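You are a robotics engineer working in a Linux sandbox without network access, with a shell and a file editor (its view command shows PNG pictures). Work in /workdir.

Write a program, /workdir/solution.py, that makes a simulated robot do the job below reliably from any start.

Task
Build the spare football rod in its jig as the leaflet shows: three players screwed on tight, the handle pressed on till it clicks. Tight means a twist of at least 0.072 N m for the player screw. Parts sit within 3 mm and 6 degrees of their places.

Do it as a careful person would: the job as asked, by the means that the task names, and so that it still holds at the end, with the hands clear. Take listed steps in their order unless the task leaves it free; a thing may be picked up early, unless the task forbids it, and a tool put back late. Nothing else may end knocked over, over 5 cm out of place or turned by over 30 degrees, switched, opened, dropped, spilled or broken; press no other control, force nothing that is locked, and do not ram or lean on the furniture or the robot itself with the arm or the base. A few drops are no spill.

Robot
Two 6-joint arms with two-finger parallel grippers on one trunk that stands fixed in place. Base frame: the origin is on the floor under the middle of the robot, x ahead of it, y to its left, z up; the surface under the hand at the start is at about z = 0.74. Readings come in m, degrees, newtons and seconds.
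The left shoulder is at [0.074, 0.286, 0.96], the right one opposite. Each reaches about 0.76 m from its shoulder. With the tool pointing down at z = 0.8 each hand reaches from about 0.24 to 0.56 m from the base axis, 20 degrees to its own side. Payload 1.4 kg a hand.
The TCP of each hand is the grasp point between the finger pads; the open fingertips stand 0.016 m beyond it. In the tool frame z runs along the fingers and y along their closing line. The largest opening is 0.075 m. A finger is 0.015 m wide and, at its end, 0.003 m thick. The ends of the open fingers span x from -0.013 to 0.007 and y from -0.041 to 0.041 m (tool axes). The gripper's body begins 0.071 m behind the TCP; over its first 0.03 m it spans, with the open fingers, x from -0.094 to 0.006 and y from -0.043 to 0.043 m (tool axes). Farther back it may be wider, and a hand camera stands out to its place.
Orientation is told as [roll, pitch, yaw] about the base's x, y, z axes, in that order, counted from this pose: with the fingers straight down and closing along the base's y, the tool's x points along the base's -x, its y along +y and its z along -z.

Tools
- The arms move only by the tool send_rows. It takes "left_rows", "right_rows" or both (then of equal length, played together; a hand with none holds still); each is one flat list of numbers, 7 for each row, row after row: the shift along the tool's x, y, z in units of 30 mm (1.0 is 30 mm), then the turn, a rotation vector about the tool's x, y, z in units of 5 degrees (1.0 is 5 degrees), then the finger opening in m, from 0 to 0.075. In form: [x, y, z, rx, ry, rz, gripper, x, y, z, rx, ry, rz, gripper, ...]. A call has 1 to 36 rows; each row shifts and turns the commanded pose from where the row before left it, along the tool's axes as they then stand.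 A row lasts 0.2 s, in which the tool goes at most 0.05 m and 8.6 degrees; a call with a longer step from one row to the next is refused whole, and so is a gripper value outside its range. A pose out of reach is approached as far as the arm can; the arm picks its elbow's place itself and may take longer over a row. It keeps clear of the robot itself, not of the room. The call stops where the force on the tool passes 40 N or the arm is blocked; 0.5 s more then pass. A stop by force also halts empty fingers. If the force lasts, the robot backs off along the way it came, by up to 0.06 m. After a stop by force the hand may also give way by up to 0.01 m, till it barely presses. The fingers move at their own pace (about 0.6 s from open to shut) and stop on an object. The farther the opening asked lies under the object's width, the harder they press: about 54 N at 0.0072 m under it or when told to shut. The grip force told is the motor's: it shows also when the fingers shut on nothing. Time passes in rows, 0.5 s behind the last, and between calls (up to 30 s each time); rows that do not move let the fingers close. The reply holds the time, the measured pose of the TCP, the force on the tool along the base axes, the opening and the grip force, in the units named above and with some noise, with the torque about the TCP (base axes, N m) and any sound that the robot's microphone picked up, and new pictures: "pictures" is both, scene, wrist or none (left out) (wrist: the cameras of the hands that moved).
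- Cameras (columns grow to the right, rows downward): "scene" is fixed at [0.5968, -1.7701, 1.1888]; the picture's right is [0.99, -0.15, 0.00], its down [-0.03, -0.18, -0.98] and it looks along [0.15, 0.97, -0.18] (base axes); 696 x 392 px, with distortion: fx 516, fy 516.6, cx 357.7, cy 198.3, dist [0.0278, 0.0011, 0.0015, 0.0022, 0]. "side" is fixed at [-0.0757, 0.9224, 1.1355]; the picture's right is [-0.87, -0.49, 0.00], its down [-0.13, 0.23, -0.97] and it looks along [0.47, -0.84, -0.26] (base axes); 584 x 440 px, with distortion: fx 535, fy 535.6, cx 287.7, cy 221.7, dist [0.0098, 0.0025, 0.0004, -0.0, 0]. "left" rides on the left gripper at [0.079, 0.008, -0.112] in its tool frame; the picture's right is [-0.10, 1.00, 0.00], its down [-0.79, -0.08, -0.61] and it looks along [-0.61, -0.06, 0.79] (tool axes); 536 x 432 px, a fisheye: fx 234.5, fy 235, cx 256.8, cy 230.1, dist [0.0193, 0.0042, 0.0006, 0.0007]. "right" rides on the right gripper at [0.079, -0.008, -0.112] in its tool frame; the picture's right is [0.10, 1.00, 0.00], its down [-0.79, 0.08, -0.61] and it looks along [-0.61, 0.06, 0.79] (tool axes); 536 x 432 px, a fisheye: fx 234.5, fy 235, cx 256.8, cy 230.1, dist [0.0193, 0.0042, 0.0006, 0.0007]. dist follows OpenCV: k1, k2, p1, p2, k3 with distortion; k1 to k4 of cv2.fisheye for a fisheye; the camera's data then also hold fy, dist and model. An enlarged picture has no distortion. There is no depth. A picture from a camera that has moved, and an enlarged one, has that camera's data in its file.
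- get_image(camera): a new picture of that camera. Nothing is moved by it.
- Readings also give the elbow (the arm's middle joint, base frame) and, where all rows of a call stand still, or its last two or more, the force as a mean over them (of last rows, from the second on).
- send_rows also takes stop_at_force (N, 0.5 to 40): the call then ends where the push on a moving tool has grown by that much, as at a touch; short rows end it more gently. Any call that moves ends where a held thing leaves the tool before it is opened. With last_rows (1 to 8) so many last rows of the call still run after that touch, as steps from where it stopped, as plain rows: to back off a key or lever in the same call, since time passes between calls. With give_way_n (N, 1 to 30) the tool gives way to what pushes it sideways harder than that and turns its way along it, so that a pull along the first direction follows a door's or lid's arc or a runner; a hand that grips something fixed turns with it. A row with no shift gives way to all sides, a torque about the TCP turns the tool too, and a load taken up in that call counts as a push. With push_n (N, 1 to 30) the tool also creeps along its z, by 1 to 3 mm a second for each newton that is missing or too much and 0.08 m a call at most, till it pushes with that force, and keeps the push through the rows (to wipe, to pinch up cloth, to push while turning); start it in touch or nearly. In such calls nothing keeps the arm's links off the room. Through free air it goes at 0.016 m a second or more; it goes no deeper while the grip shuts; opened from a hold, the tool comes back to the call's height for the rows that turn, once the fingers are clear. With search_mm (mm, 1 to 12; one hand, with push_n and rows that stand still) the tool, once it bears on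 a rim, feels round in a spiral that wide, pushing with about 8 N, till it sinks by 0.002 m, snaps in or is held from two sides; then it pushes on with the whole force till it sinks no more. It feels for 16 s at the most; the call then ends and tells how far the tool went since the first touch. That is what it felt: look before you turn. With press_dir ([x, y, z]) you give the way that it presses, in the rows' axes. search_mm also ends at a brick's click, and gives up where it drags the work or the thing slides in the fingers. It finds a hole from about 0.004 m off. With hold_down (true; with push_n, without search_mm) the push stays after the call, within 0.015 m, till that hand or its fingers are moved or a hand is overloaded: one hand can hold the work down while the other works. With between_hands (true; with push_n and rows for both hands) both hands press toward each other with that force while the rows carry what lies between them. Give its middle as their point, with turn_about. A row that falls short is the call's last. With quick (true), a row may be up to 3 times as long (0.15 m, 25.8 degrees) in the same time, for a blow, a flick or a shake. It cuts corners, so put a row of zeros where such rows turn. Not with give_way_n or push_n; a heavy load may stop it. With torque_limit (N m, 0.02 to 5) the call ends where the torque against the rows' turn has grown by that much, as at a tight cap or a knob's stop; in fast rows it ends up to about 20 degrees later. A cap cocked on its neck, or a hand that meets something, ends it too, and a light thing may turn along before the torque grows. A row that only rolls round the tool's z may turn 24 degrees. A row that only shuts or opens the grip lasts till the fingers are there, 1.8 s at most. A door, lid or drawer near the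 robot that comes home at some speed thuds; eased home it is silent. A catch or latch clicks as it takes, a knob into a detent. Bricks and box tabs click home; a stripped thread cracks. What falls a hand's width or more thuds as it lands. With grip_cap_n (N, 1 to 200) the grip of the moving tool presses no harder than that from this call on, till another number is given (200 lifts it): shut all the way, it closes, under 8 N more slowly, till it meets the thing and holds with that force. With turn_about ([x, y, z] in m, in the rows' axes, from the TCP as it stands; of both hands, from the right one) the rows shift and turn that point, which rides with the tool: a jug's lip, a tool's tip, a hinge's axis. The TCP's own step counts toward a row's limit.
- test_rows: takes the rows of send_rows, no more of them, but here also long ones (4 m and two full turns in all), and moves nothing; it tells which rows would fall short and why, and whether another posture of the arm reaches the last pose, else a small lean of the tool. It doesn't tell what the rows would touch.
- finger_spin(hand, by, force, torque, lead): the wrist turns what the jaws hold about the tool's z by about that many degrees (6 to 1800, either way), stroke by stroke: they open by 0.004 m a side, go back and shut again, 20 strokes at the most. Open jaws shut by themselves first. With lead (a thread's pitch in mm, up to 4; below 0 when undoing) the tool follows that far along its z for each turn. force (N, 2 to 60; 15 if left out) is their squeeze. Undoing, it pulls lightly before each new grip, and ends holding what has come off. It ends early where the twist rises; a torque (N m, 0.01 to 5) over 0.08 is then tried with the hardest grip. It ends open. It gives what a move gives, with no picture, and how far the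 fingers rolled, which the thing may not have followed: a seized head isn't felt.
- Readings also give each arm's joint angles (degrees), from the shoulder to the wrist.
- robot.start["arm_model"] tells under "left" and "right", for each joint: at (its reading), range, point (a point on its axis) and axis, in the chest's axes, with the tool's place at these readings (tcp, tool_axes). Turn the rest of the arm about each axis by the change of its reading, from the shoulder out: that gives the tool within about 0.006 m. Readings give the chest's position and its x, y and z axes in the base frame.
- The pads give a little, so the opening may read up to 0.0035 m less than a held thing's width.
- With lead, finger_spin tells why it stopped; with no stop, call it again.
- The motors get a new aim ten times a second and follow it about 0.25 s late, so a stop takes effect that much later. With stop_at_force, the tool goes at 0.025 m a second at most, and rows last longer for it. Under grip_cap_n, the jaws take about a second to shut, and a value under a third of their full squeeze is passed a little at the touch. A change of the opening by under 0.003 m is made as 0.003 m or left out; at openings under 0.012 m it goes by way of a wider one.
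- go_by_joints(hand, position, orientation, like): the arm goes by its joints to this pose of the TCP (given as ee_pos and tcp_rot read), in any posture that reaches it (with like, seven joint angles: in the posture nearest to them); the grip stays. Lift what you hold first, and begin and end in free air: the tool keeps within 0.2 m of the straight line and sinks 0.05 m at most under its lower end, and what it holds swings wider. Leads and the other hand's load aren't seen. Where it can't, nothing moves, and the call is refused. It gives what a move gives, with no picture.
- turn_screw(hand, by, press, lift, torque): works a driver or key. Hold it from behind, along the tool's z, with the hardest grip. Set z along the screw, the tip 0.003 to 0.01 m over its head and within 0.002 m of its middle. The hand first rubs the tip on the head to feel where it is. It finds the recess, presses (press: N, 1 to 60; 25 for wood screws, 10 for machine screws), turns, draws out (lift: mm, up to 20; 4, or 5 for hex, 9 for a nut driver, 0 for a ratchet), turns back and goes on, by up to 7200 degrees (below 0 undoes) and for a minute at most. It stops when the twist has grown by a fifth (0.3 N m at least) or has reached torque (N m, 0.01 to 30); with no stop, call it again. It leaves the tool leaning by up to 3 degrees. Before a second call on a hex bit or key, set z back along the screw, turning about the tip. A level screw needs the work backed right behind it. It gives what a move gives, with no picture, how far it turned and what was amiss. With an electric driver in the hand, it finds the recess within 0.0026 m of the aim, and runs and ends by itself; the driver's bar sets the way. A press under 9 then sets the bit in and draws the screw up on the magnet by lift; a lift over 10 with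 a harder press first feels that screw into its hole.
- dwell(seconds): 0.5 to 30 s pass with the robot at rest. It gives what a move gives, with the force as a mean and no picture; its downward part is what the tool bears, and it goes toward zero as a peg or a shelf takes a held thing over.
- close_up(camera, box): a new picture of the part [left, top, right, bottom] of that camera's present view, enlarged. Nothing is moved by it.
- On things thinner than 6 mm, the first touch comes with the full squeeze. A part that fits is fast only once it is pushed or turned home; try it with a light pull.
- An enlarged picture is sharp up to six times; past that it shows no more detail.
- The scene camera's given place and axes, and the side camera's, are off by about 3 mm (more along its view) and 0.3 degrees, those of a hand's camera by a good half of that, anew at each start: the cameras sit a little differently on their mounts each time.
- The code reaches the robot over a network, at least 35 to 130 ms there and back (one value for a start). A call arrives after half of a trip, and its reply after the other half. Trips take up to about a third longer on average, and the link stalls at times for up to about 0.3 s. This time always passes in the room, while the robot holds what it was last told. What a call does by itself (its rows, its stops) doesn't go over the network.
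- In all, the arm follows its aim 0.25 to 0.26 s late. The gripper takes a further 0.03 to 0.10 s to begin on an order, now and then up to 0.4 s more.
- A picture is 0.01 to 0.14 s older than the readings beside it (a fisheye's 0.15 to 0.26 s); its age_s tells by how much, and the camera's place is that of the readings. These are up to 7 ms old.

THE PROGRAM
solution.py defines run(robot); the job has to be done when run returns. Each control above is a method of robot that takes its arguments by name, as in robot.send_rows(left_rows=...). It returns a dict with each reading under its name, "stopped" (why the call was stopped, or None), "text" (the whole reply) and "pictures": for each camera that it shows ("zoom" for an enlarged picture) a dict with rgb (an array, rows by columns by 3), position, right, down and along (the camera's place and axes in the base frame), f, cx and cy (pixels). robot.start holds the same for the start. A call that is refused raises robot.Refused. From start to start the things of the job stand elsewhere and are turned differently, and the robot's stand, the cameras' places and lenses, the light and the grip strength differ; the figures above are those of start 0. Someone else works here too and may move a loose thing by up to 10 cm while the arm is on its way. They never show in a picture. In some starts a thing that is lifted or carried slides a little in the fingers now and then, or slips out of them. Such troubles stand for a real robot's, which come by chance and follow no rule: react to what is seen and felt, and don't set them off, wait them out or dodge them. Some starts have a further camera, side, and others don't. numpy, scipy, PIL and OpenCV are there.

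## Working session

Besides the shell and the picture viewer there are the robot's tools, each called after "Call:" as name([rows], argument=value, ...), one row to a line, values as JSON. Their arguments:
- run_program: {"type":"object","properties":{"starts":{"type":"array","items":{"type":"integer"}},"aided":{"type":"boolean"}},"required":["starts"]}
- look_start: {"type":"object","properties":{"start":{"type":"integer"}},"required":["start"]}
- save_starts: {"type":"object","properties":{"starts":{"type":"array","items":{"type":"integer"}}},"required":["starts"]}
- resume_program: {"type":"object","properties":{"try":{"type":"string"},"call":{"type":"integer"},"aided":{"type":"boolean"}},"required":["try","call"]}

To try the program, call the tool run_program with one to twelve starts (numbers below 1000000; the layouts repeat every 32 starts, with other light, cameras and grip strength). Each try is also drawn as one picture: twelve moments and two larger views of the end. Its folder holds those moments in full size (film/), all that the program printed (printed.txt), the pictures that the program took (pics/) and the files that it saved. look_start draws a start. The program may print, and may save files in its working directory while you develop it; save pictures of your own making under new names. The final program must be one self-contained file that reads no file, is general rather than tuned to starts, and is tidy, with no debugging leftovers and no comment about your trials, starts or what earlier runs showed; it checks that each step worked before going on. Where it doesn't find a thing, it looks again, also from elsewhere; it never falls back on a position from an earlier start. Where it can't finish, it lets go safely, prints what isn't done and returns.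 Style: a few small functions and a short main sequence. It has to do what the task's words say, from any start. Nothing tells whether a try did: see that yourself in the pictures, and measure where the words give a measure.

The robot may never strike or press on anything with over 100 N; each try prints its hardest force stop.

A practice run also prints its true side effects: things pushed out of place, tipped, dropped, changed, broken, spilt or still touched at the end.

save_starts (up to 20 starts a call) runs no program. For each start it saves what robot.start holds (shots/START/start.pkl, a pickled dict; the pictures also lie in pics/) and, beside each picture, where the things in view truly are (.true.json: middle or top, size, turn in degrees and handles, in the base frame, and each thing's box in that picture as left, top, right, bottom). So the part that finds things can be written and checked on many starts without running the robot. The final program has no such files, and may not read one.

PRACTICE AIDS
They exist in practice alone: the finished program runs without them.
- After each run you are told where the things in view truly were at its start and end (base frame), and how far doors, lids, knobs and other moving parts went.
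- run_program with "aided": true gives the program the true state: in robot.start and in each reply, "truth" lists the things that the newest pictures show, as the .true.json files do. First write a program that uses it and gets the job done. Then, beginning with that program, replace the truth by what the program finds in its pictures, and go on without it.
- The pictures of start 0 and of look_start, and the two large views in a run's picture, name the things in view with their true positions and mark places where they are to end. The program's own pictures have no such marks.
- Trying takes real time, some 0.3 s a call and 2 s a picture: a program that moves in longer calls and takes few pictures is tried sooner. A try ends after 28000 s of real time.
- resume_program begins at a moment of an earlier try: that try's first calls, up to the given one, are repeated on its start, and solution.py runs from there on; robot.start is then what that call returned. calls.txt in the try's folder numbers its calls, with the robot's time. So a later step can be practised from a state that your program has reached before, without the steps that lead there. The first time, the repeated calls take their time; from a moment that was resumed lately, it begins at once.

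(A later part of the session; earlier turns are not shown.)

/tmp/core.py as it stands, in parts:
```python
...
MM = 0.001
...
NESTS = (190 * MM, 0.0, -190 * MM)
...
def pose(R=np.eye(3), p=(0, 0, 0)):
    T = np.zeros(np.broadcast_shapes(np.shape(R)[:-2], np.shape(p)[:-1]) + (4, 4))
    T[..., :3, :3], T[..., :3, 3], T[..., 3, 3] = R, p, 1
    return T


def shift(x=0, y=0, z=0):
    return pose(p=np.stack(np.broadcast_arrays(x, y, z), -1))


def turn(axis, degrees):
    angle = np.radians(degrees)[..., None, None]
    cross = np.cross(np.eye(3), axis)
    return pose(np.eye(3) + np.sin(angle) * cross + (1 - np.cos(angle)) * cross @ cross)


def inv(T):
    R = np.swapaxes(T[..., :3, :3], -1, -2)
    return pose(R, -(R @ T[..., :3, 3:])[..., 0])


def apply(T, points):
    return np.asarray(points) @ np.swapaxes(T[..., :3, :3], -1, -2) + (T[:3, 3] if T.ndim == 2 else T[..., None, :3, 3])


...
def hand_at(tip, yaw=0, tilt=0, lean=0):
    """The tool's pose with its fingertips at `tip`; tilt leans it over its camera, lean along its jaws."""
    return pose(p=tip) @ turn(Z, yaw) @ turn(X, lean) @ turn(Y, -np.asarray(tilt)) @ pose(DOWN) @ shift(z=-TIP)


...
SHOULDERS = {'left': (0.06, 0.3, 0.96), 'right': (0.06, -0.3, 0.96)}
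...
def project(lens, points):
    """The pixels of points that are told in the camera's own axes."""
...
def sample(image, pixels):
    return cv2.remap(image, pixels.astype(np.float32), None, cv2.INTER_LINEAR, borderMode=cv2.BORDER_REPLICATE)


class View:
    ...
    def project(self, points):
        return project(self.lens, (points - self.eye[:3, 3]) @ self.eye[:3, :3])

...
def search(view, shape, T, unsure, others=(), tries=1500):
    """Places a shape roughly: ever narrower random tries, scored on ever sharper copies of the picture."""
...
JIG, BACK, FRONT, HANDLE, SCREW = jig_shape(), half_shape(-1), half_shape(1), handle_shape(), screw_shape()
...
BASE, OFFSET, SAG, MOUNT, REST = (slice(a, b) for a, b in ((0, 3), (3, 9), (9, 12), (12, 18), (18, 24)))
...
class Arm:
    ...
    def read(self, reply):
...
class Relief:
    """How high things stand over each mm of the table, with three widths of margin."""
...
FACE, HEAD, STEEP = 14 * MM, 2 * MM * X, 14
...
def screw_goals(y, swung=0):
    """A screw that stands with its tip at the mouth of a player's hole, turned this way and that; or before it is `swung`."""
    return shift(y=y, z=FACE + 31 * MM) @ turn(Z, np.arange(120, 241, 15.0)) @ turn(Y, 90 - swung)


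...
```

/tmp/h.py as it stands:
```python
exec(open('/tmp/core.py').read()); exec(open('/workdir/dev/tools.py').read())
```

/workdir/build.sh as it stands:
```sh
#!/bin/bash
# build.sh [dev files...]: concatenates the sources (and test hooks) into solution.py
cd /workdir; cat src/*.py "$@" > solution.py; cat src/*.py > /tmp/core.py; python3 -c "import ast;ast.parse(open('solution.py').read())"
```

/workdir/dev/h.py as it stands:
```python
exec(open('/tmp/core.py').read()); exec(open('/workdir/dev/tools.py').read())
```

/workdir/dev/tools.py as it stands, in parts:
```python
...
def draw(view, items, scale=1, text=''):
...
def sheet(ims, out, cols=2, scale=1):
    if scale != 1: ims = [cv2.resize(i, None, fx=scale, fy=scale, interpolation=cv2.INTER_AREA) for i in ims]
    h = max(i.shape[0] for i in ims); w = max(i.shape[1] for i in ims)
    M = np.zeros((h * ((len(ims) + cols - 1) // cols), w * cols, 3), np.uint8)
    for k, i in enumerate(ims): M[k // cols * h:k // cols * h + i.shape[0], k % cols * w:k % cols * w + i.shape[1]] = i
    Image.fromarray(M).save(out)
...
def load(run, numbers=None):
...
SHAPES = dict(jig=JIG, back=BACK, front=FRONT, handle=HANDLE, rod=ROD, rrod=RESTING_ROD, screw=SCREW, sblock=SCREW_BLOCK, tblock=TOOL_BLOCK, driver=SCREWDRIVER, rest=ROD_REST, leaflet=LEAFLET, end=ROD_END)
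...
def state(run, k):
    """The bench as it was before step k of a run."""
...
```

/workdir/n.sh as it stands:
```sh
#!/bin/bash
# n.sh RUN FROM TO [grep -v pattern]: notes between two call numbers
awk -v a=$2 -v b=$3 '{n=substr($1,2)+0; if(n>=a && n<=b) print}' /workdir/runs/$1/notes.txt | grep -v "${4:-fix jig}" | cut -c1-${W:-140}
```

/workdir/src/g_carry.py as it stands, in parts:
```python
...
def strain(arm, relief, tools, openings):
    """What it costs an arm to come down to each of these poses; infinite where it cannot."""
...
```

```bash
cd /workdir && ./build.sh dev/hooks.py && cat > dev/t_enter.py <<'EOF'
exec(open('/workdir/dev/h.py').read())
for run in ('038_start32','038_start33','038_start2','038_start5','038_start6','038_start7','038_start8','038_start9','038_start10','038_start11','038_start35','038_start36'):
    b = state(run, 10)
    print(run, 'jig at', (np.array(SHOULDERS['left']) - b.arms[0].error[BASE]).round(3))
    relief = Relief([t for t in b.things if t.shape is not SCREW])
    for y in NESTS:
        line = '  y=%5.2f ' % y
        for arm in b.arms:
            row = []
            for s in range(5, 41, 5):
                hold = shift(-0.005, 0, 0.0096) @ turn(Z, 180) @ turn(X, 180) @ turn(Y, 180) @ np.eye(4)
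                hold = pose(Rotation.from_euler('xyz', (-180, -(90 - s), 0), degrees=True).as_matrix(), (-0.005, 0, 0.0096))
                c = strain(arm, relief, shift(z=0.003) @ screw_goals(y) @ inv(hold), 0.0076).min()
                row.append('%4.1f' % c if np.isfinite(c) else '   -')
            line += ' | ' + arm.hand[0] + ' '.join(row)
        print(line)
EOF
python3 dev/t_enter.py
```

```text
038_start32 jig at [0.499 0.04  0.782]
  y= 0.19  | l 0.0  0.0  0.0  0.0  0.0  0.0  0.0  0.0 | r   -    -    -    -    -    -    -    -
  y= 0.00  | l   -    -  1.4  0.0  0.0  0.0  0.0  0.0 | r   -    -    -  4.2  0.0  0.0  0.0  0.0
  y=-0.19  | l   -    -    -    -    -    -    -  2.1 | r 0.0  0.0  0.0  0.0  0.0  0.0  0.0  0.0
038_start33 jig at [0.479 0.187 0.783]
  y= 0.19  | l 0.0  0.0  0.0  0.0  0.0  0.0  0.0  0.0 | r   -    -    -    -    -    -    -    -
  y= 0.00  | l 0.0  0.0  0.0  0.0  0.0  0.0  0.0  0.0 | r   -    -    -    -    -    -    -    -
  y=-0.19  | l   -    -  3.2  0.0  0.0  0.0  0.0  0.0 | r   -    -    -  0.1  0.0  0.0  0.0  0.0
038_start2 jig at [0.48  0.137 0.784]
  y= 0.19  | l 0.0  0.0  0.0  0.0  0.0  0.0  0.0  0.0 | r   -    -    -    -    -    -    -    -
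  y= 0.00  | l 0.0  0.0  0.0  0.0  0.0  0.0  0.0  0.0 | r   -    -    -    -    -    -  3.5  0.0
  y=-0.19  | l   -    -    -    -  0.0  0.0  0.0  0.0 | r 3.5  2.5  0.0  0.0  0.0  0.0  0.0  0.0
038_start5 jig at [0.481 0.238 0.782]
  y= 0.19  | l 0.0  0.0  0.0  0.0  0.0  0.0  0.0  0.0 | r   -    -    -    -    -    -    -    -
  y= 0.00  | l 0.0  0.0  0.0  0.0  0.0  0.0  0.0  0.0 | r   -    -    -    -    -    -    -    -
  y=-0.19  | l 3.1  2.2  0.0  0.0  0.0  0.0  0.0  0.0 | r   -    -    -    -    -  0.0  0.0  0.0
038_start6 jig at [0.504 0.092 0.783]
  y= 0.19  | l 0.0  0.0  0.0  0.0  0.0  0.0  0.0  0.0 | r   -    -    -    -    -    -    -    -
  y= 0.00  | l 4.1  1.5  0.0  0.0  0.0  0.0  0.0  0.0 | r   -    -    -    -    -  2.3  0.0  0.0
  y=-0.19  | l   -    -    -    -    -    -  0.0  0.0 | r 1.3  0.0  0.0  0.0  0.0  0.0  0.0  0.0
038_start7 jig at [0.506 0.186 0.781]
  y= 0.19  | l 0.0  0.0  0.0  0.0  0.0  0.0  0.0  0.0 | r   -    -    -    -    -    -    -    -
  y= 0.00  | l 0.0  0.0  0.0  0.0  0.0  0.0  0.0  0.0 | r   -    -    -    -    -    -    -    -
  y=-0.19  | l   -    -    -  2.7  0.0  0.0  0.0  0.0 | r   -    -  4.2  0.0  0.0  0.0  0.0  0.0
038_start8 jig at [0.478 0.092 0.784]
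  y= 0.19  | l 0.0  0.0  0.0  0.0  0.0  0.0  0.0  0.0 | r   -    -    -    -    -    -    -    -
  y= 0.00  | l 0.0  0.0  0.0  0.0  0.0  0.0  0.0  0.0 | r   -    -    -    -    -  1.2  0.0  0.0
  y=-0.19  | l   -    -    -    -    -  1.1  0.0  0.0 | r 0.0  0.0  0.0  0.0  0.0  0.0  0.0  0.0
038_start9 jig at [0.487 0.037 0.78 ]
  y= 0.19  | l 0.0  0.0  0.0  0.0  0.0  0.0  0.0  0.0 | r   -    -    -    -    -    -    -    -
  y= 0.00  | l   -  4.0  0.0  0.0  0.0  0.0  0.0  0.0 | r   -    -    -  3.1  0.0  0.0  0.0  0.0
  y=-0.19  | l   -    -    -    -    -    -    -  0.7 | r 0.0  0.0  0.0  0.0  0.0  0.0  0.0  0.0
038_start10 jig at [0.531 0.087 0.785]
  y= 0.19  | l 0.9  0.0  0.0  0.0  0.0  0.0  0.0  0.0 | r   -    -    -    -    -    -    -    -
  y= 0.00  | l   -    -  3.1  0.0  0.0  0.0  0.0  0.0 | r   -    -    -    -    -    -  3.0  0.0
  y=-0.19  | l   -    -    -    -    -    -    -  0.6 | r   -    -  1.3  0.0  0.0  0.0  0.0  0.0
038_start11 jig at [0.536 0.091 0.785]
  y= 0.19  | l 1.9  0.0  0.0  0.0  0.0  0.0  0.0  0.0 | r   -    -    -    -    -    -    -    -
  y= 0.00  | l   -    -  3.7  0.0  0.0  0.0  0.0  0.0 | r   -    -    -    -    -    -  3.7  0.0
  y=-0.19  | l   -    -    -    -    -    -    -  0.8 | r   -    -  2.2  0.0  0.0  0.0  0.0  0.0
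038_start35 jig at [0.437 0.089 0.781]
  y= 0.19  | l 0.0  0.0  0.0  0.0  0.0  0.0  0.0  0.0 | r   -    -    -    -    -    -    -    -
  y= 0.00  | l 0.0  0.0  0.0  0.0  0.0  0.0  0.0  0.0 | r   -    -    -  3.4  0.0  0.0  0.0  0.0
  y=-0.19  | l   -    -    -    -  0.4  0.0  0.0  0.0 | r 0.0  0.0  0.0  0.0  0.0  0.0  0.0  0.0
038_start36 jig at [0.493 0.093 0.782]
  y= 0.19  | l 0.0  0.0  0.0  0.0  0.0  0.0  0.0  0.0 | r   -    -    -    -    -    -    -    -
  y= 0.00  | l 1.7  0.0  0.0  0.0  0.0  0.0  0.0  0.0 | r   -    -    -    -    -  1.6  0.0  0.0
  y=-0.19  | l   -    -    -    -    -  3.3  0.0  0.0 | r 0.0  0.0  0.0  0.0  0.0  0.0  0.0  0.0
```

```bash
cd /workdir && W=170 ./n.sh 038_start6 470 600 "fix jig\|refine\|near" | head -150
```

```text
[471] swing [ 7.8 -0.7  8.1] [3. 0. 0.] 38.779700084234726 [4.3, 0.5, -2.2]
[472] swing [ 6.7 -1.5  6.1] [7.  0.  5.7] 36.585446237683044 [1.1, 0.2, 2.3]
[473] swing [ 6.4 -1.4  4.7] [11.  0. 10.] 36.45639137368993 [2.7, 0.1, 1.6]
[474] swing [ 5.1 -1.7  3.7] [15.   0.  13.2] 33.63432708718013 [4.6, -0.5, 1.6]
[475] swing [ 4.2 -1.6  3.2] [19.   0.  15.8] 32.11615088681394 [2.6, 0.2, 2.0]
[476] swing [ 1.9 -1.8  0.5] [23.   0.  18.1] 24.776966821787433 [3.4, 0.4, 0.9]
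[478] swing [-2.4 -2.   3.2] [27.   0.  18.4] 18.927043721008708 [6.5, -1.0, -1.4]
[482] swung 18.927043721008705 (-4.4 0.0 9.9 | -180.0 -71.1 -0.0)
[485] hold 15.4 (-3.5 0.1 11.7 | -178.4 -74.6 -1.6)
[485] tip [ 1.5  0.3 13.2]
[486] peck 0 [-0.2  1.6  2.7  0.  -0.1 -0.1] miss [-0.1  1.  -0.2]
[487] hold 15.4 (-3.3 0.4 12.2 | -178.9 -74.6 -1.1)
[487] tip [-0.5  2.2  2.1]
[488] peck 1 [ 0.9 -2.  -0.2  0.2 -0.3 -0.2] miss [0.2 0.2 2.2]
[489] hold 17.8 (-3.3 0.1 12.2 | -179.4 -72.2 -0.6)
[489] tip [-0.2 -3.5  0. ]
[491] peck 2 [ 2.   0.9 -0.2  0.1 -0.1  0.4] miss [0.8 0.5 3.3]
[492] hold 20.0 (-3.4 -0.0 12.0 | -180.0 -70.0 -0.0)
[492] tip [0.5 2.1 0. ]
[493] peck 3 [ 1.6  0.7  0.1  0.1 -0.1  0.1] miss [1.3 0.7 4.2]
[494] hold 22.3 (-3.5 0.2 12.0 | -179.3 -67.7 -0.7)
[494] tip [0.4 0.6 0. ]
[495] peck 4 [-0.5  0.8 -0.4 -0.3 -0.2  0.3] miss [1.1 0.9 4.6]
[496] hold 23.3 (-3.5 0.3 11.9 | -179.7 -66.7 -0.3)
[496] tip [-1.2  1.2  0. ]
[497] peck 5 [-0.2 -0.   0.  -0.5 -0.2  0.1] miss [1.1 0.9 5. ]
[498] hold 23.7 (-3.5 0.1 11.8 | 179.0 -66.3 1.0)
[498] tip [-0.6 -0.1  0. ]
[500] peck 6 [-0.5 -0.7 -0.  -0.2 -0.1  0. ] miss [1.  0.6 5.3]
[501] hold 23.1 (-3.6 0.2 11.7 | 178.5 -66.9 1.6)
[501] tip [-0.1 -0.5  0. ]
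[503] peck 7 [ 0.3  0.3  0.1  0.3 -0.2  0.1] miss [0.9 0.7 5.5]
[504] hold 23.0 (-3.5 0.0 11.8 | 179.3 -67.0 0.7)
[504] tip [ 0.5 -0.2  0. ]
[506] peck 8 [-0.   0.5 -0.1 -0.  -0.2  0.2] miss [1.  0.8 5.6]
[507] hold 23.7 (-3.5 0.3 11.9 | 179.7 -66.3 0.4)
[507] tip [-0.7  0.6  0. ]
[509] peck 9 [ 0.5 -0.1 -0.4 -0.3 -0.2 -0.1] miss [1.3 0.7 5.6]
[510] hold 23.5 (-3.6 0.3 11.7 | -179.8 -66.5 -0.2)
[510] tip [0.9 0.3 0. ]
[511] peck 10 [-1.8  0.8 -0.1 -0.4 -0.2 -0.3] miss [1.4 0.7 5.7]
[512] hold 23.0 (-3.6 0.1 11.6 | 179.4 -67.0 0.7)
[512] tip [-1.8  1.5  0. ]
[514] peck 11 [ 0.7  0.5  0.2 -0.3 -0.3 -0.2] miss [1.4 0.8 5.9]
[515] hold 22.8 (-3.6 0.3 11.6 | 179.8 -67.2 0.2)
[515] tip [1.3 0.  0. ]
[517] peck 12 [ 1.6  0.6 -0.1 -0.5 -0.4  0.1] miss [1.6 0.8 5.9]
[518] hold 22.7 (-3.7 0.2 11.5 | 180.0 -67.3 0.0)
[518] tip [1.5 0.9 0. ]
[519] peck 13 [ 2.2 -1.4  0.2  0.3 -0.5 -0.3] miss [2.3 0.2 6. ]
[519] TROUBLE setting the left screw it did not go in
[528] STEP 110 setting the left screw clock 791.0 687.3
[531] PLAN 7.7 left screw (-118.5 181.5 -39.2 | 0.0 4.3 -90.0) grip (2.4 -0.0 12.5 | 0.0 20.3 180.0) 0.021 to (0.0 190.0 45.0 | 0.0 45.0 120.0) True
[538] grip off [-0.1 -0.4 -1.5 -0.1  0.5 -0.4] q [ 11.  36. 119.  31. -16. -83.]
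[539] width 0.0077
[548] swing [9.3 0.5 8.7] [3. 0. 0.] 42.32398719091654 [4.7, 0.4, -0.9]
[549] swing [ 8.  -0.2  7.8] [7.  0.  6.1] 40.65788427930236 [2.3, 0.7, 1.1]
[550] swing [ 7.7 -0.3  5.7] [11.   0.  11.5] 40.02958899642693 [2.6, 0.9, 2.3]
[551] swing [ 7.1 -0.7  4.4] [15.   0.  15.5] 39.072583981386344 [4.0, 0.3, 2.6]
[552] swing [ 6.6 -0.6  2.8] [19.   0.  18.6] 38.000316365277186 [4.5, 0.9, 1.8]
[553] swing [ 3.4 -1.6  0.5] [23.   0.  20.6] 28.54322758197347 [4.5, 0.9, 1.0]
[555] swing [-1.3 -2.8  3.2] [27.  0. 21.] 21.476660533564132 [7.0, -1.0, -1.6]
[559] swung 21.476660533564132 (-5.0 0.0 9.8 | -180.0 -68.5 -0.0)
[562] hold 15.4 (-3.6 0.1 12.1 | -178.9 -74.6 -1.1)
[562] tip [ 3.2  2.  12.1]
[563] peck 0 [-0.1  1.4  3.9 -0.2  0.   0. ] miss [-0.   0.8  0.6]
[564] hold 15.4 (-3.5 0.0 12.3 | -178.5 -74.6 -1.6)
[564] tip [-0.1  1.5  3.3]
[565] peck 1 [-0.1 -0.5 -1.5  0.3 -0.1 -0.1] miss [-0.1  0.6  2.1]
[566] hold 16.9 (-3.6 0.2 11.9 | -179.1 -73.1 -1.0)
[566] tip [-1.4 -1.4  0. ]
[567] peck 2 [ 2.  -0.4 -0.2  0.6 -0.4 -0. ] miss [0.5 0.4 3.2]
[568] hold 18.8 (-3.7 0.2 11.9 | -179.8 -71.2 -0.2)
[568] tip [ 1.  -0.1  0. ]
[570] peck 3 [-2.6  2.   0.3  0.4  0.2  0.2] miss [-0.3  1.   4.2]
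[571] hold 20.3 (-3.6 0.1 11.9 | -179.9 -69.7 -0.1)
[571] tip [-3.4  3.3  0. ]
[573] peck 4 [ 2.2  1.1 -0.2 -0.2 -0.1  0.1] miss [0.2 1.2 4.6]
[574] hold 21.6 (-3.5 0.1 12.0 | -179.4 -68.4 -0.7)
[574] tip [1.5 1.4 0. ]
[575] peck 5 [ 1.  -2.1 -0.3  0.1 -0.1 -0.3] miss [0.5 0.6 5. ]
[576] hold 20.9 (-3.7 0.1 11.9 | 179.5 -69.1 0.5)
[576] tip [ 1. -4.  0.]
[578] peck 6 [-0.2  0.  -0.2  0.2 -0.2  0.2] miss [0.6 0.7 5.2]
[579] hold 21.6 (-3.6 0.1 12.0 | -179.3 -68.4 -0.7)
[579] tip [-0.   1.5  0. ]
[580] peck 7 [ 1.2  0.9  0.1 -0.4 -0.1  0. ] miss [1.  1.  5.5]
[581] hold 22.6 (-3.7 0.0 11.8 | -179.8 -67.4 -0.2)
[581] tip [0.5 0.3 0. ]
[583] peck 8 [-1.2  0.9 -0.5 -0.2 -0.2  0.2] miss [0.5 0.8 5.5]
[584] hold 22.3 (-3.8 0.2 11.7 | 179.5 -67.7 0.6)
[584] tip [-1.   1.3  0. ]
[585] peck 9 [ 0.2 -0.8 -0.1 -0.4 -0.4 -0.1] miss [0.2 0.8 5.6]
[586] hold 22.3 (-3.9 0.2 11.5 | 179.6 -67.7 0.5)
[586] tip [-0.1 -0.8  0. ]
[588] peck 10 [ 1.7 -0.1  0.5 -0.2 -0.3 -0. ] miss [0.4 0.9 5.9]
[589] hold 21.9 (-3.8 -0.1 11.5 | 178.9 -68.1 1.2)
[589] tip [ 2.4 -0.1  0. ]
[591] peck 11 [ 1.4  0.6 -0.4  0.2 -0.4  0.1] miss [0.6 1.  5.8]
[592] hold 22.5 (-3.7 0.0 11.6 | 179.6 -67.5 0.5)
[592] tip [1.  0.6 0. ]
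[593] peck 12 [ 1.7 -2.4 -0.2  0.1 -0.3 -0.2] miss [0.8 0.6 5.8]
[594] hold 22.1 (-3.9 -0.1 11.3 | 179.0 -67.9 1.1)
[594] tip [ 2.1 -4.6  0. ]
[596] peck 13 [-0.4  1.8 -0.   0.2 -0.2  0.1] miss [0.9 1.2 5.9]
[596] TROUBLE setting the left screw it did not go in
```

```bash
cd /workdir && W=170 ./n.sh 038_start6 494 508 "xxx" | grep "v1" | cut -c1-130; python3 - <<'EOF'
exec(open('/workdir/dev/h.py').read())
L0 = pickle.load(open('/workdir/runs/038_start6/log.pkl','rb'))
ks = [k for k, r in enumerate(L0) if 496 <= r['n'] <= 507]
print(ks)
L = load('038_start6', ks); ims = []
for k in ks:
    r = L[k]; v = r['view']
    items = {}
    for tag, name, eye, T0, T, share in r['items']: items[name] = (SHAPES[name], r['eye'] @ inv(eye) @ T)
    c = v.project(apply(items['front'][1], (0, 0, 0.014)))
    for it in ([], list(items.values())):
        im = draw(v, it, 4)
        x, y = (c * 4).astype(int); ims.append(im[max(y - 200, 0):y + 130, max(x - 150, 0):x + 150])
sheet(ims[0::2] + ims[1::2], '/tmp/a.png', len(ks))
EOF
```

```text
[494] v114 refine screw 0.89 (2.5 190.0 45.0 | 4.4 87.8 -175.4) moved [-0.  -0.3 -0.  -0.  -2.3  0.3]
[494] v114 fix jig 0.95 (-0.5 0.2 -0.1 | 0.1 0.0 -0.2) moved [-0.5  0.2 -0.1  0.1  0.  -0.2]
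[494] v114 refine front 0.80 (0.4 189.2 0.5 | 0.1 0.6 -0.6) moved [ 0.4 -0.8  0.5  0.1  0.5 -0.6]
[496] v115 refine screw 0.91 (0.3 190.2 44.8 | 9.4 89.2 -170.3) moved [-0.1 -0.1  0.  -0.  -1.  -0.1]
[496] v115 fix jig 0.94 (0.2 -0.2 -0.0 | -0.0 0.0 0.1) moved [ 0.2 -0.2 -0.  -0.   0.   0.1]
[496] v115 refine front 0.78 (0.4 189.2 0.5 | 0.1 0.5 -0.5) moved [ 0.4 -0.8  0.5  0.1  0.5 -0.5]
[498] v116 refine screw 0.90 (0.8 189.2 45.0 | -13.9 89.8 166.1) moved [-0.   0.2  0.  -0.  -0.4 -0.5]
[498] v116 fix jig 0.99 (0.1 -0.0 0.1 | -0.0 -0.1 -0.0) moved [ 0.1 -0.   0.1 -0.  -0.1 -0. ]
[498] v116 refine front 0.82 (0.3 189.4 0.7 | 0.1 0.5 -0.4) moved [ 0.3 -0.6  0.7  0.1  0.5 -0.4]
[501] v117 refine screw 0.87 (0.7 188.7 45.1 | -175.9 89.3 4.1) moved [-0.1 -0.1 -0.  -0.   0.6 -0.2]
[501] v117 fix jig 0.97 (0.4 0.0 0.1 | -0.0 -0.0 0.1) moved [ 0.4  0.   0.1 -0.  -0.   0.1]
[501] v117 refine front 0.82 (0.3 189.4 0.7 | 0.1 0.6 -0.3) moved [ 0.3 -0.6  0.7  0.1  0.6 -0.3]
[504] v118 refine screw 0.94 (1.3 189.2 45.0 | 171.6 89.8 -8.4) moved [0.  0.2 0.  0.  0.  0.3]
[504] v118 fix jig 0.98 (-0.5 0.3 -0.3 | 0.1 0.0 -0.1) moved [-0.5  0.3 -0.3  0.1  0.  -0.1]
[504] v118 refine front 0.84 (0.2 189.3 0.7 | 0.0 0.6 -0.5) moved [ 0.2 -0.7  0.7  0.   0.6 -0.5]
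[507] v119 refine screw 0.90 (0.9 190.0 44.8 | 18.0 89.6 -161.8) moved [ 0.1 -0.3  0.   0.  -0.7  0.1]
[507] v119 fix jig 0.99 (0.3 -0.1 0.2 | -0.1 -0.0 0.0) moved [ 0.3 -0.1  0.2 -0.1 -0.   0. ]
[507] v119 refine front 0.83 (0.3 189.5 0.6 | 0.0 0.6 -0.2) moved [ 0.3 -0.5  0.6  0.   0.6 -0.2]
[115, 116, 117, 118, 119]
```

View /tmp/a.png

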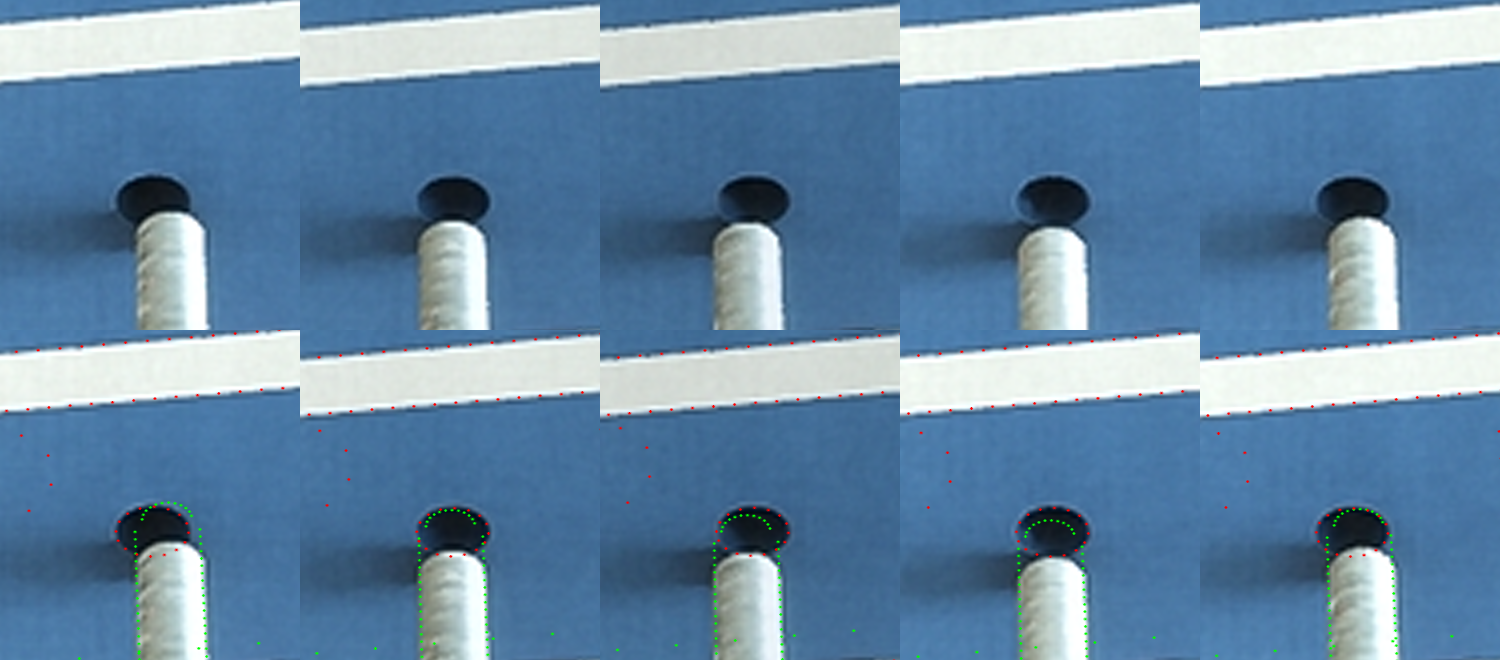

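```bash
cd /workdir && cat > dev/t_tipview.py <<'EOF'
exec(open('/workdir/dev/h.py').read())
ims = []
for spec in sys.argv[1:]:
    run, ks = spec.split(':'); ks = list(map(int, ks.split(',')))
    L = load(run, ks)
    for k in ks:
        r = L[k]; v = r['view']; items = {}
        for tag, name, eye, T0, T, share in r['items']: items[name] = (SHAPES[name], r['eye'] @ inv(eye) @ T)
        c = v.project(apply(items['screw'][1], (0.024, 0, 0)))
        v.free[:] = 1
        im = draw(v, [items['screw']], 2)
        x, y = (c * 2).astype(int); im = np.ascontiguousarray(im[max(y - 130, 0):y + 200, max(x - 100, 0):x + 100]); cv2.putText(im, '%s v%d' % (run[-2:], k), (3, 14), 0, 0.5, (255, 255, 0), 2); ims.append(im)
sheet(ims, '/tmp/a.png', 7)
EOF
grep -E "refine screw" runs/038_start6/notes.txt | awk '{n=substr($1,2)+0; if (n>=480 && n<=492 || n>=560 && n<=568) print}' | cut -c1-140; grep -nE "swung|TROUBLE" runs/038_start35/notes.txt | cut -c1-100; W=130 ./n.sh 038_start35 580 620 "fix jig\|refine front\|swing\|peck"
```

```text
[485] v110 refine screw 0.94 (0.2 189.7 57.5 | 173.7 86.5 -6.5) moved [ 2.  -0.1  0.3  0.   3.5  0.4]
[487] v111 refine screw 0.90 (0.2 190.8 47.1 | -124.5 89.8 55.4) moved [ 0.5 -0.3  0.1  0.  -0.  -0.1]
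[489] v112 refine screw 0.88 (1.5 186.4 44.7 | -9.4 87.8 170.3) moved [-0.   0.3 -0.   0.  -2.4 -0.1]
[492] v113 refine screw 0.87 (2.6 189.7 44.9 | -8.7 87.9 171.7) moved [-0.2  0.1 -0.1  0.  -2.2 -0.2]
[562] v128 refine screw 0.91 (0.6 190.7 57.2 | 176.6 83.8 -3.4) moved [ 2.8 -0.1  0.5  0.   6.1  0.3]
[564] v129 refine screw 0.92 (0.6 190.9 49.4 | 89.7 89.6 -90.3) moved [ 0.2  0.1  0.  -0.   0.   0.1]
[566] v130 refine screw 0.92 (0.5 188.9 44.7 | -18.0 88.5 161.9) moved [-0.4 -0.2 -0.   0.  -1.5 -0.1]
[568] v131 refine screw 0.90 (3.1 188.7 44.7 | -28.5 88.2 151.5) moved [-0.1  0.  -0.  -0.  -1.9 -0.2]
247:[488] swung 25.46631336759244 (-4.9 0.0 9.9 | 180.0 -64.5 -0.0)
284:[538] swung 14.809578685408827 (-4.4 0.0 9.9 | -180.0 -75.2 -0.0)
319:[580] swung 21.98372085477526 (-4.9 0.0 9.8 | -180.0 -68.0 -0.0)
404:[620] TROUBLE setting the middle screw it did not go in
428:[693] swung 11.935446591393983 (-4.0 0.0 10.1 | -180.0 -78.1 -0.0)
584:[1003] TROUBLE tightening the right screw the arm was stopped: stopped in row 6 (right hand): th
[580] swung 21.98372085477526 (-4.9 0.0 9.8 | -180.0 -68.0 -0.0)
[583] v118 refine screw 0.79 (0.5 -0.3 58.9 | -7.6 86.5 -142.8) moved [ 0.7 -0.   0.1 -0.  -3.6 -0.6]
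[583] hold 25.6 (-4.5 0.0 10.4 | 178.8 -64.4 1.3)
[583] tip [ 0.9 -3.2 13.7]
[585] v119 refine screw 0.75 (-0.9 -2.3 46.2 | -60.5 88.4 164.5) moved [ 0.1  0.4 -0.2  0.  -0.2 -0.5]
[585] hold 25.8 (-4.7 -0.3 10.6 | 177.8 -64.2 2.4)
[585] tip [-2.4 -2.6  2.4]
[587] v120 refine screw 0.82 (1.5 3.9 45.2 | -172.5 86.7 52.3) moved [-0.2 -0.2 -0.1  0.   2.9  0. ]
[587] hold 22.9 (-4.8 -0.2 10.4 | 177.6 -67.1 2.7)
[587] tip [3.3 6.3 0. ]
[590] v121 refine screw 0.81 (-0.9 1.5 45.2 | -170.4 88.4 54.7) moved [ 0.2 -0.1 -0.1  0.   1.1 -0.1]
[590] hold 21.7 (-4.8 -0.1 10.6 | 177.1 -68.2 3.2)
[590] tip [-0.1  2.3  0. ]
[593] v122 refine screw 0.75 (-0.3 -0.1 45.3 | 44.8 89.0 -90.3) moved [-0.1  0.2 -0.1 -0.  -0.9  0.3]
[593] hold 22.6 (-4.9 -0.3 10.5 | 177.9 -67.4 2.3)
[593] tip [-0.4 -0.7  0. ]
[596] v123 refine screw 0.77 (-1.0 1.2 45.0 | -9.0 89.8 -144.1) moved [-0.1 -0.1 -0.1  0.  -0.3 -0.3]
[596] hold 22.9 (-5.1 -0.2 10.5 | 177.2 -67.1 3.1)
[596] tip [-1.   0.3  0. ]
[599] v124 refine screw 0.81 (-0.1 1.1 44.8 | 56.4 89.8 -78.6) moved [ 0.1  0.1 -0.1  0.  -0.1 -0.1]
[599] hold 23.0 (-5.1 -0.3 10.7 | 177.0 -67.0 3.3)
[599] tip [-0.3  0.1  0. ]
[602] v125 refine screw 0.76 (-0.8 0.4 45.1 | 5.3 88.5 -129.7) moved [-0.3  0.  -0.1  0.  -1.2 -0. ]
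[602] hold 24.2 (-5.4 -0.3 10.5 | 177.1 -65.8 3.2)
[602] tip [-1.8 -1.6  0. ]
[605] v126 refine screw 0.69 (0.9 3.4 44.4 | -66.1 89.6 159.0) moved [-0.  -0.2 -0.2  0.  -0.4 -0.3]
[605] hold 24.6 (-5.6 -0.1 10.5 | 176.4 -65.4 4.0)
[605] tip [0.5 2.3 0. ]
[608] v127 refine screw 0.74 (2.6 5.1 44.9 | -159.4 86.6 65.6) moved [-0.9  0.1 -0.3 -0.   2.4 -1. ]
[608] hold 22.2 (-6.2 -0.2 9.8 | 173.6 -67.7 7.1)
[608] tip [3.  4.7 0. ]
[611] v128 refine screw 0.64 (-0.2 1.0 43.8 | -150.3 88.2 74.7) moved [-0.   0.  -0.2 -0.   1.3 -0.1]
[611] hold 20.8 (-6.4 -0.3 9.9 | 173.0 -69.0 7.7)
[611] tip [-1.  -0.5  0. ]
[614] v129 refine screw 0.61 (1.4 1.2 43.5 | -153.0 87.9 71.7) moved [-0.1  0.3 -0.2 -0.   1.6 -0.3]
[614] hold 19.3 (-6.6 -0.6 9.8 | 171.6 -70.5 9.1)
[614] tip [ 0.4 -0.7  0. ]
[617] v130 refine screw 0.60 (2.1 2.0 42.4 | -147.1 87.9 77.8) moved [ 0.1 -0.2 -0.2 -0.   1.4 -0.3]
[617] hold 17.8 (-6.8 -0.4 10.0 | 170.0 -71.9 10.8)
[617] tip [ 0.8 -0.4  0. ]
[619] v131 refine screw 0.57 (0.7 4.8 42.5 | -160.2 88.3 64.8) moved [-0.2  0.  -0.2 -0.   1.5 -0.2]
[619] hold 16.3 (-7.0 -0.4 9.9 | 168.6 -73.4 12.4)
[619] tip [-1.4  1.5  0. ]
[620] TROUBLE setting the middle screw it did not go in
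```

```bash
cd /workdir && python3 dev/t_tipview.py 038_start6:110,111,112,113,128,129,130 038_start35:118,119,120,122,124,127,131
```

```text
(no output)
```

View /tmp/a.png

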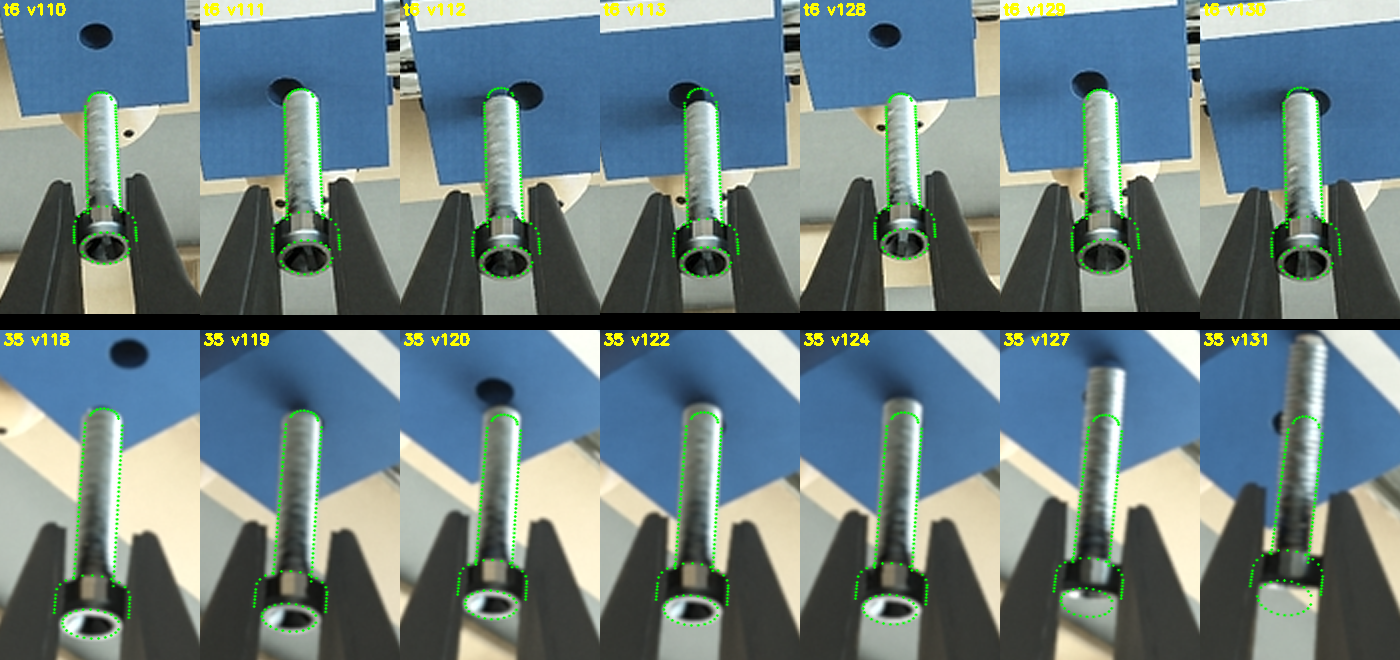

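```bash
cd /workdir && cat > dev/t_scan.py <<'EOF'
exec(open('/workdir/dev/h.py').read())
import re
def scan(view, tool, hold):
    pivot = pose(p=apply(hold, HEAD))
    angles = np.arange(-20, 20.1, 0.5)
    holds = pivot @ turn(Y, angles) @ inv(pivot) @ hold
    line = apply(holds, np.outer(np.arange(25.25, 37, 0.5), MM * X)) + 1.85 * MM * np.cross(Y, holds[:, None, :3, 0])
    steel = sample(cv2.GaussianBlur(view.rgb, (0, 0), 1.5), view.project(apply(tool, line.reshape(-1, 3))).reshape(len(holds), -1, 2)) @ (1, 0, -0.6)
    score = steel[:, :12].mean(1) - steel[:, 12:].mean(1)
    return holds[score.argmax()], angles[score.argmax()], score.max()
if __name__ == '__main__':
    ims = []
    for s in sys.argv[1:]:
        run = '038_start' + s; notes = open(f'runs/{run}/notes.txt').read().split('\n')
        ks = [int(re.search(r'v(\d+)', a).group(1)) for a, b in zip(notes, notes[1:]) if 'refine screw' in a and ' hold ' in b]
        L = load(run, ks); out = []
        for k in ks:
            r = L[k]; v = r['view']
            tag, name, eye, T0, T, share = [it for it in r['items'] if it[1] == 'screw'][-1]
            T = r['eye'] @ inv(eye) @ T
            hold, angle, score = scan(v, r['tool'], inv(r['tool']) @ T)
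            out.append('%s%.1f/%d' % ('*' * int(T[2, 3] < 0.038), angle, score))
        print(s, ' '.join(out))
EOF
python3 dev/t_scan.py 2 5 6 7 8 9 10 11 32 33 35 36
cat > dev/t_least.py <<'EOF'
exec(open('/workdir/dev/h.py').read())
for run in ('038_start10', '038_start11', '038_start32'):
  b = state(run, 10); relief = Relief([t for t in b.things if t.shape is not SCREW])
  now = np.array(SHOULDERS['left']) - b.arms[0].error[BASE]; base = [a.error[BASE].copy() for a in b.arms]
  for x in (0.44, 0.545):
    line = '%s x=%.2f ' % (run, x)
    for y0 in (0.035, 0.09, 0.14, 0.19, 0.24):
        for a, e in zip(b.arms, base): a.error[BASE] = e + (now[0] - x, now[1] - y0, 0)
        for y in NESTS[1:]:
            yaw, tilt = np.meshgrid(np.arange(-60, 61, 15.0), np.arange(0, 41, 2.0))
            best = []
            for a in b.arms:
                c = strain(a, relief, hand_at((0, y, FACE + 0.03), yaw, tilt), 0.008).min(1)
                best.append(tilt[:, 0][np.argmax(c < 3)] if (c < 3).any() else 99)
            line += ' %2d/%2d' % tuple(best)
        line += ' |'
    print(line)
EOF
python3 dev/t_least.py
```

```text
2 0.0/96 3.5/87 *15.0/102 0.0/72 0.0/68 *-10.5/84 0.0/89 3.5/67 0.5/54 *6.0/96
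5 0.0/79 0.5/63 0.0/69 -2.0/71 *1.5/89 -0.5/76 0.5/64 *-2.5/84 -0.5/82 1.0/67 0.5/58 *-10.0/76
6 0.0/72 0.5/68 -3.0/69 -5.0/66 -6.5/60 -8.0/67 -8.0/65 -7.5/61 -8.0/67 -7.5/68 -8.5/64 -7.5/75 -8.0/61 -8.0/63 -0.5/78 0.5/64 -1.5/73 -2.5/61 -5.5/77 -6.5/63 -6.0/79 -6.0/70 -7.5/55 -6.5/66 -6.5/63 -7.0/61 -7.0/61 -6.5/79 -0.5/69 -0.5/59 *0.5/105 9.0/69 8.0/70 5.5/68 0.0/76 1.0/62 *5.0/98 0.0/77 0.5/50 0.5/53 *0.0/102
7 0.5/57 -1.0/54 *20.0/7 0.0/70 0.0/62 0.5/65 *-16.0/82 0.5/58 0.0/49 *-20.0/25
8 0.0/68 0.0/70 *-20.0/59 0.0/75 0.0/73 *-9.0/89 0.0/80 0.5/68 *-2.5/88
9 0.0/67 -0.5/63 -1.0/61 *-20.0/29 0.0/63 -0.5/62 *-16.0/79 0.0/61 0.0/63 *-7.0/82
10 0.0/65 1.0/62 *-8.0/96 0.0/72 0.5/59 *-9.5/88 -0.5/68 0.0/59 *-5.0/83
11 0.0/69 0.5/58 *3.5/95 -0.5/80 1.0/77 2.0/67 *-17.0/64 -0.5/74 1.0/62 *2.0/101
32 0.0/71 0.0/70 *-10.5/95 0.0/78 0.5/63 0.5/64 *-2.0/101 0.0/75 0.0/65 *-8.5/100
33 0.0/61 0.0/50 1.5/44 *-12.5/83 0.0/70 0.0/55 0.5/57 0.0/58 0.5/51 *18.0/77 0.0/53 0.5/40 0.0/44 -2.5/52 *-8.5/77
35 0.0/70 0.0/67 *-20.0/50 0.0/72 0.5/76 *-7.0/99 0.0/69 0.0/59 4.5/61 5.5/65 4.5/62 7.0/55 7.0/59 7.5/61 12.5/67 20.0/55 20.0/30 20.0/33 20.0/16 20.0/-2 0.0/82 7.5/56 0.5/61 *10.0/109
36 0.0/67 0.5/59 *-13.0/86 0.0/59 0.0/56 *-6.0/84 -0.5/69 1.0/52 *1.0/87
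038_start10 x=0.44   0/14 34/ 0 |  0/22 24/ 0 |  0/30 16/ 0 |  0/38  0/ 0 |  0/99  0/16 |
038_start10 x=0.55  24/32 99/14 | 20/40 40/18 | 16/99 34/22 | 12/99 28/28 | 10/99 24/34 |
038_start11 x=0.44   0/14 32/ 0 |  0/22 24/ 0 |  0/30 16/ 0 |  0/38  0/ 0 |  0/99  0/16 |
038_start11 x=0.55  24/32 99/14 | 20/38 40/18 | 16/99 34/22 | 12/99 28/28 | 10/99 24/34 |
038_start32 x=0.44   0/12 32/ 0 |  0/22 24/ 0 |  0/28 16/ 0 |  0/38  0/ 0 |  0/99  0/14 |
038_start32 x=0.55  24/30 99/12 | 20/38 40/16 | 16/99 34/20 | 12/99 28/26 | 10/99 22/32 |
```

```bash
cd /workdir && cat dev/ed.py && W=150 ./n.sh 038_start9 150 222 "fix jig\|refine" | head -60; echo; W=170 ./n.sh 038_start2 88 100 "fix jig" | grep -v "^\[.*\]    "; W=170 ./n.sh 038_start2 258 290 "fix jig"
```

```text
def sub(path, old, new):
    s=open(path).read(); assert s.count(old)==1,(path,old,s.count(old)); open(path,'w').write(s.replace(old,new))
def between_(path, a, b, new):
    s=open(path).read(); i=s.index(a); j=s.index(b,i); open(path,'w').write(s[:i]+new+s[j:])
[159] grip off [ 2.9 -0.6  2.7 -0.3  0.8  0.2] q [-24.  26. 142. -27. -26.  32.]
[160] width 0.029
[168] seen 0 [-4.3  0.8 34.7 -0.1  0.1  0. ] astray 31.5
[170] seen 1 [-1.   0.5 10.8  0.9 -1.   0. ] astray 10.8
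[173] seen 2 [ 3.9 -0.6  4.9 -0.3 -1.1 -0.1] astray 5.9
[176] seen 3 [ 0.7  0.1  2.3 -0.2 -0.  -0.1] astray 2.5
[179] seen 4 [ 1.3 -0.4  2.5 -0.4 -0.6 -0.1] astray 3.0
[182] seen 5 [ 0.2 -0.2  2.3 -0.6 -0.1 -0.2] astray 2.5
[185] seen 6 [ 1.  -0.5  2.7 -0.5 -0.6 -0.1] astray 3.1
[188] seen 7 [ 0.6 -0.2  2.5 -0.5 -0.5  0.1] astray 2.8
[191] seen 8 [ 0.3 -0.4  2.5 -0.5 -0.2  0. ] astray 2.7
[194] seen 9 [ 0.5 -0.4  2.4 -0.7 -0.2 -0.1] astray 2.6
[197] seen 10 [ 1.  -0.5  2.8 -0.8 -0.3 -0. ] astray 3.2
[200] seen 11 [ 0.2 -0.2  2.5 -0.7 -0.4  0.1] astray 2.8
[203] seen 12 [ 0.6  0.4  2.5 -0.6 -0.6  0.3] astray 2.9
[206] seen 13 [ 0.3 -0.4  2.5 -0.5 -0.2  0. ] astray 2.7
[209] seen 14 [ 0.7 -0.4  2.8 -0.8 -0.7  0. ] astray 3.3
[212] seen 15 [ 0.7 -0.3  2.6 -0.8 -0.5  0. ] astray 3.1
[215] seen 16 [ 0.2 -0.2  2.8 -1.  -0.4 -0.2] astray 3.1
[217] TROUBLE the right back half it did not go in

[89] v28 near screw 0.76 (70.3 -365.6 -39.2 | -0.0 4.3 12.0) moved [ 0.6 -0.7  0.   0.3  0.  -4. ]
[92] v29 near screw 0.92 (-165.4 -297.4 -39.2 | 0.0 4.3 -16.0) moved [-0.1 -1.6 -0.  -0.6  0.   8. ]
[95] v30 near screw 0.86 (-31.5 -420.9 -39.2 | 0.0 4.4 -140.0) moved [ 0.3 -0.6  0.  -0.3 -0.   4. ]
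[95] STEP 2 the left back half clock 152.7 166.2
[95] TROUBLE the left back half no clear way was found
[98] STEP 102 the left back half clock 152.7 170.9
[258] v65 refine rrod 0.77 (151.6 87.1 -23.8 | 0.0 -0.1 89.2) moved [ 0.2 -5.6 -1.8  0.  -0.1  0.2]
[258] PLAN 1.7 left rrod (151.6 87.1 -23.8 | 0.0 -0.1 89.2) grip (-36.0 3.4 7.3 | 25.0 0.0 180.0) 0.024 to (0.0 -6.0 0.0 | 0.0 0.0 90.0) True
[265] v66 refine rrod 0.54 (151.4 90.7 -26.6 | -0.1 -0.2 89.3) moved [ 3.5  0.2 -2.8 -0.1 -0.   0.1]
[267] v67 refine rrod 0.53 (152.8 93.1 -32.4 | -0.2 -0.2 89.3) moved [ 2.4 -1.3 -5.8 -0.1 -0.1 -0. ]
[273] grip off [ 0.1  8.9 -4.3 -1.1  0.2  0. ] q [-17.  64.  61.  26.   9.  76.]
[273] TROUBLE the rod the hand does not get down to it
[276] STEP 106 the rod clock 449.2 422.3
[279] v68 refine rrod 0.76 (158.3 86.8 -25.8 | -0.2 0.9 89.3) moved [-6.2 -5.6  6.6  0.   1.1  0.1]
[279] PLAN 3.3 left rrod (158.3 86.8 -25.8 | -0.2 0.9 89.3) grip (-33.3 2.6 7.1 | 21.2 -18.7 172.9) 0.024 to (0.0 -6.0 0.0 | 0.0 0.0 90.0) True
[283] v69 refine rrod 0.84 (153.7 87.8 -20.2 | -0.3 0.6 89.6) moved [ 0.9  4.5  5.6 -0.1 -0.3  0.3]
[286] v70 refine rrod 0.84 (152.6 88.8 -20.4 | -0.3 0.4 89.9) moved [ 1.   1.1 -0.2 -0.1 -0.2  0.2]
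[288] grip off [ 0.9 -0.3 -0.3 -0.   0.6  0.1] q [-10.  62.  61.  29. -14.  80.]
[289] width 0.0155
```

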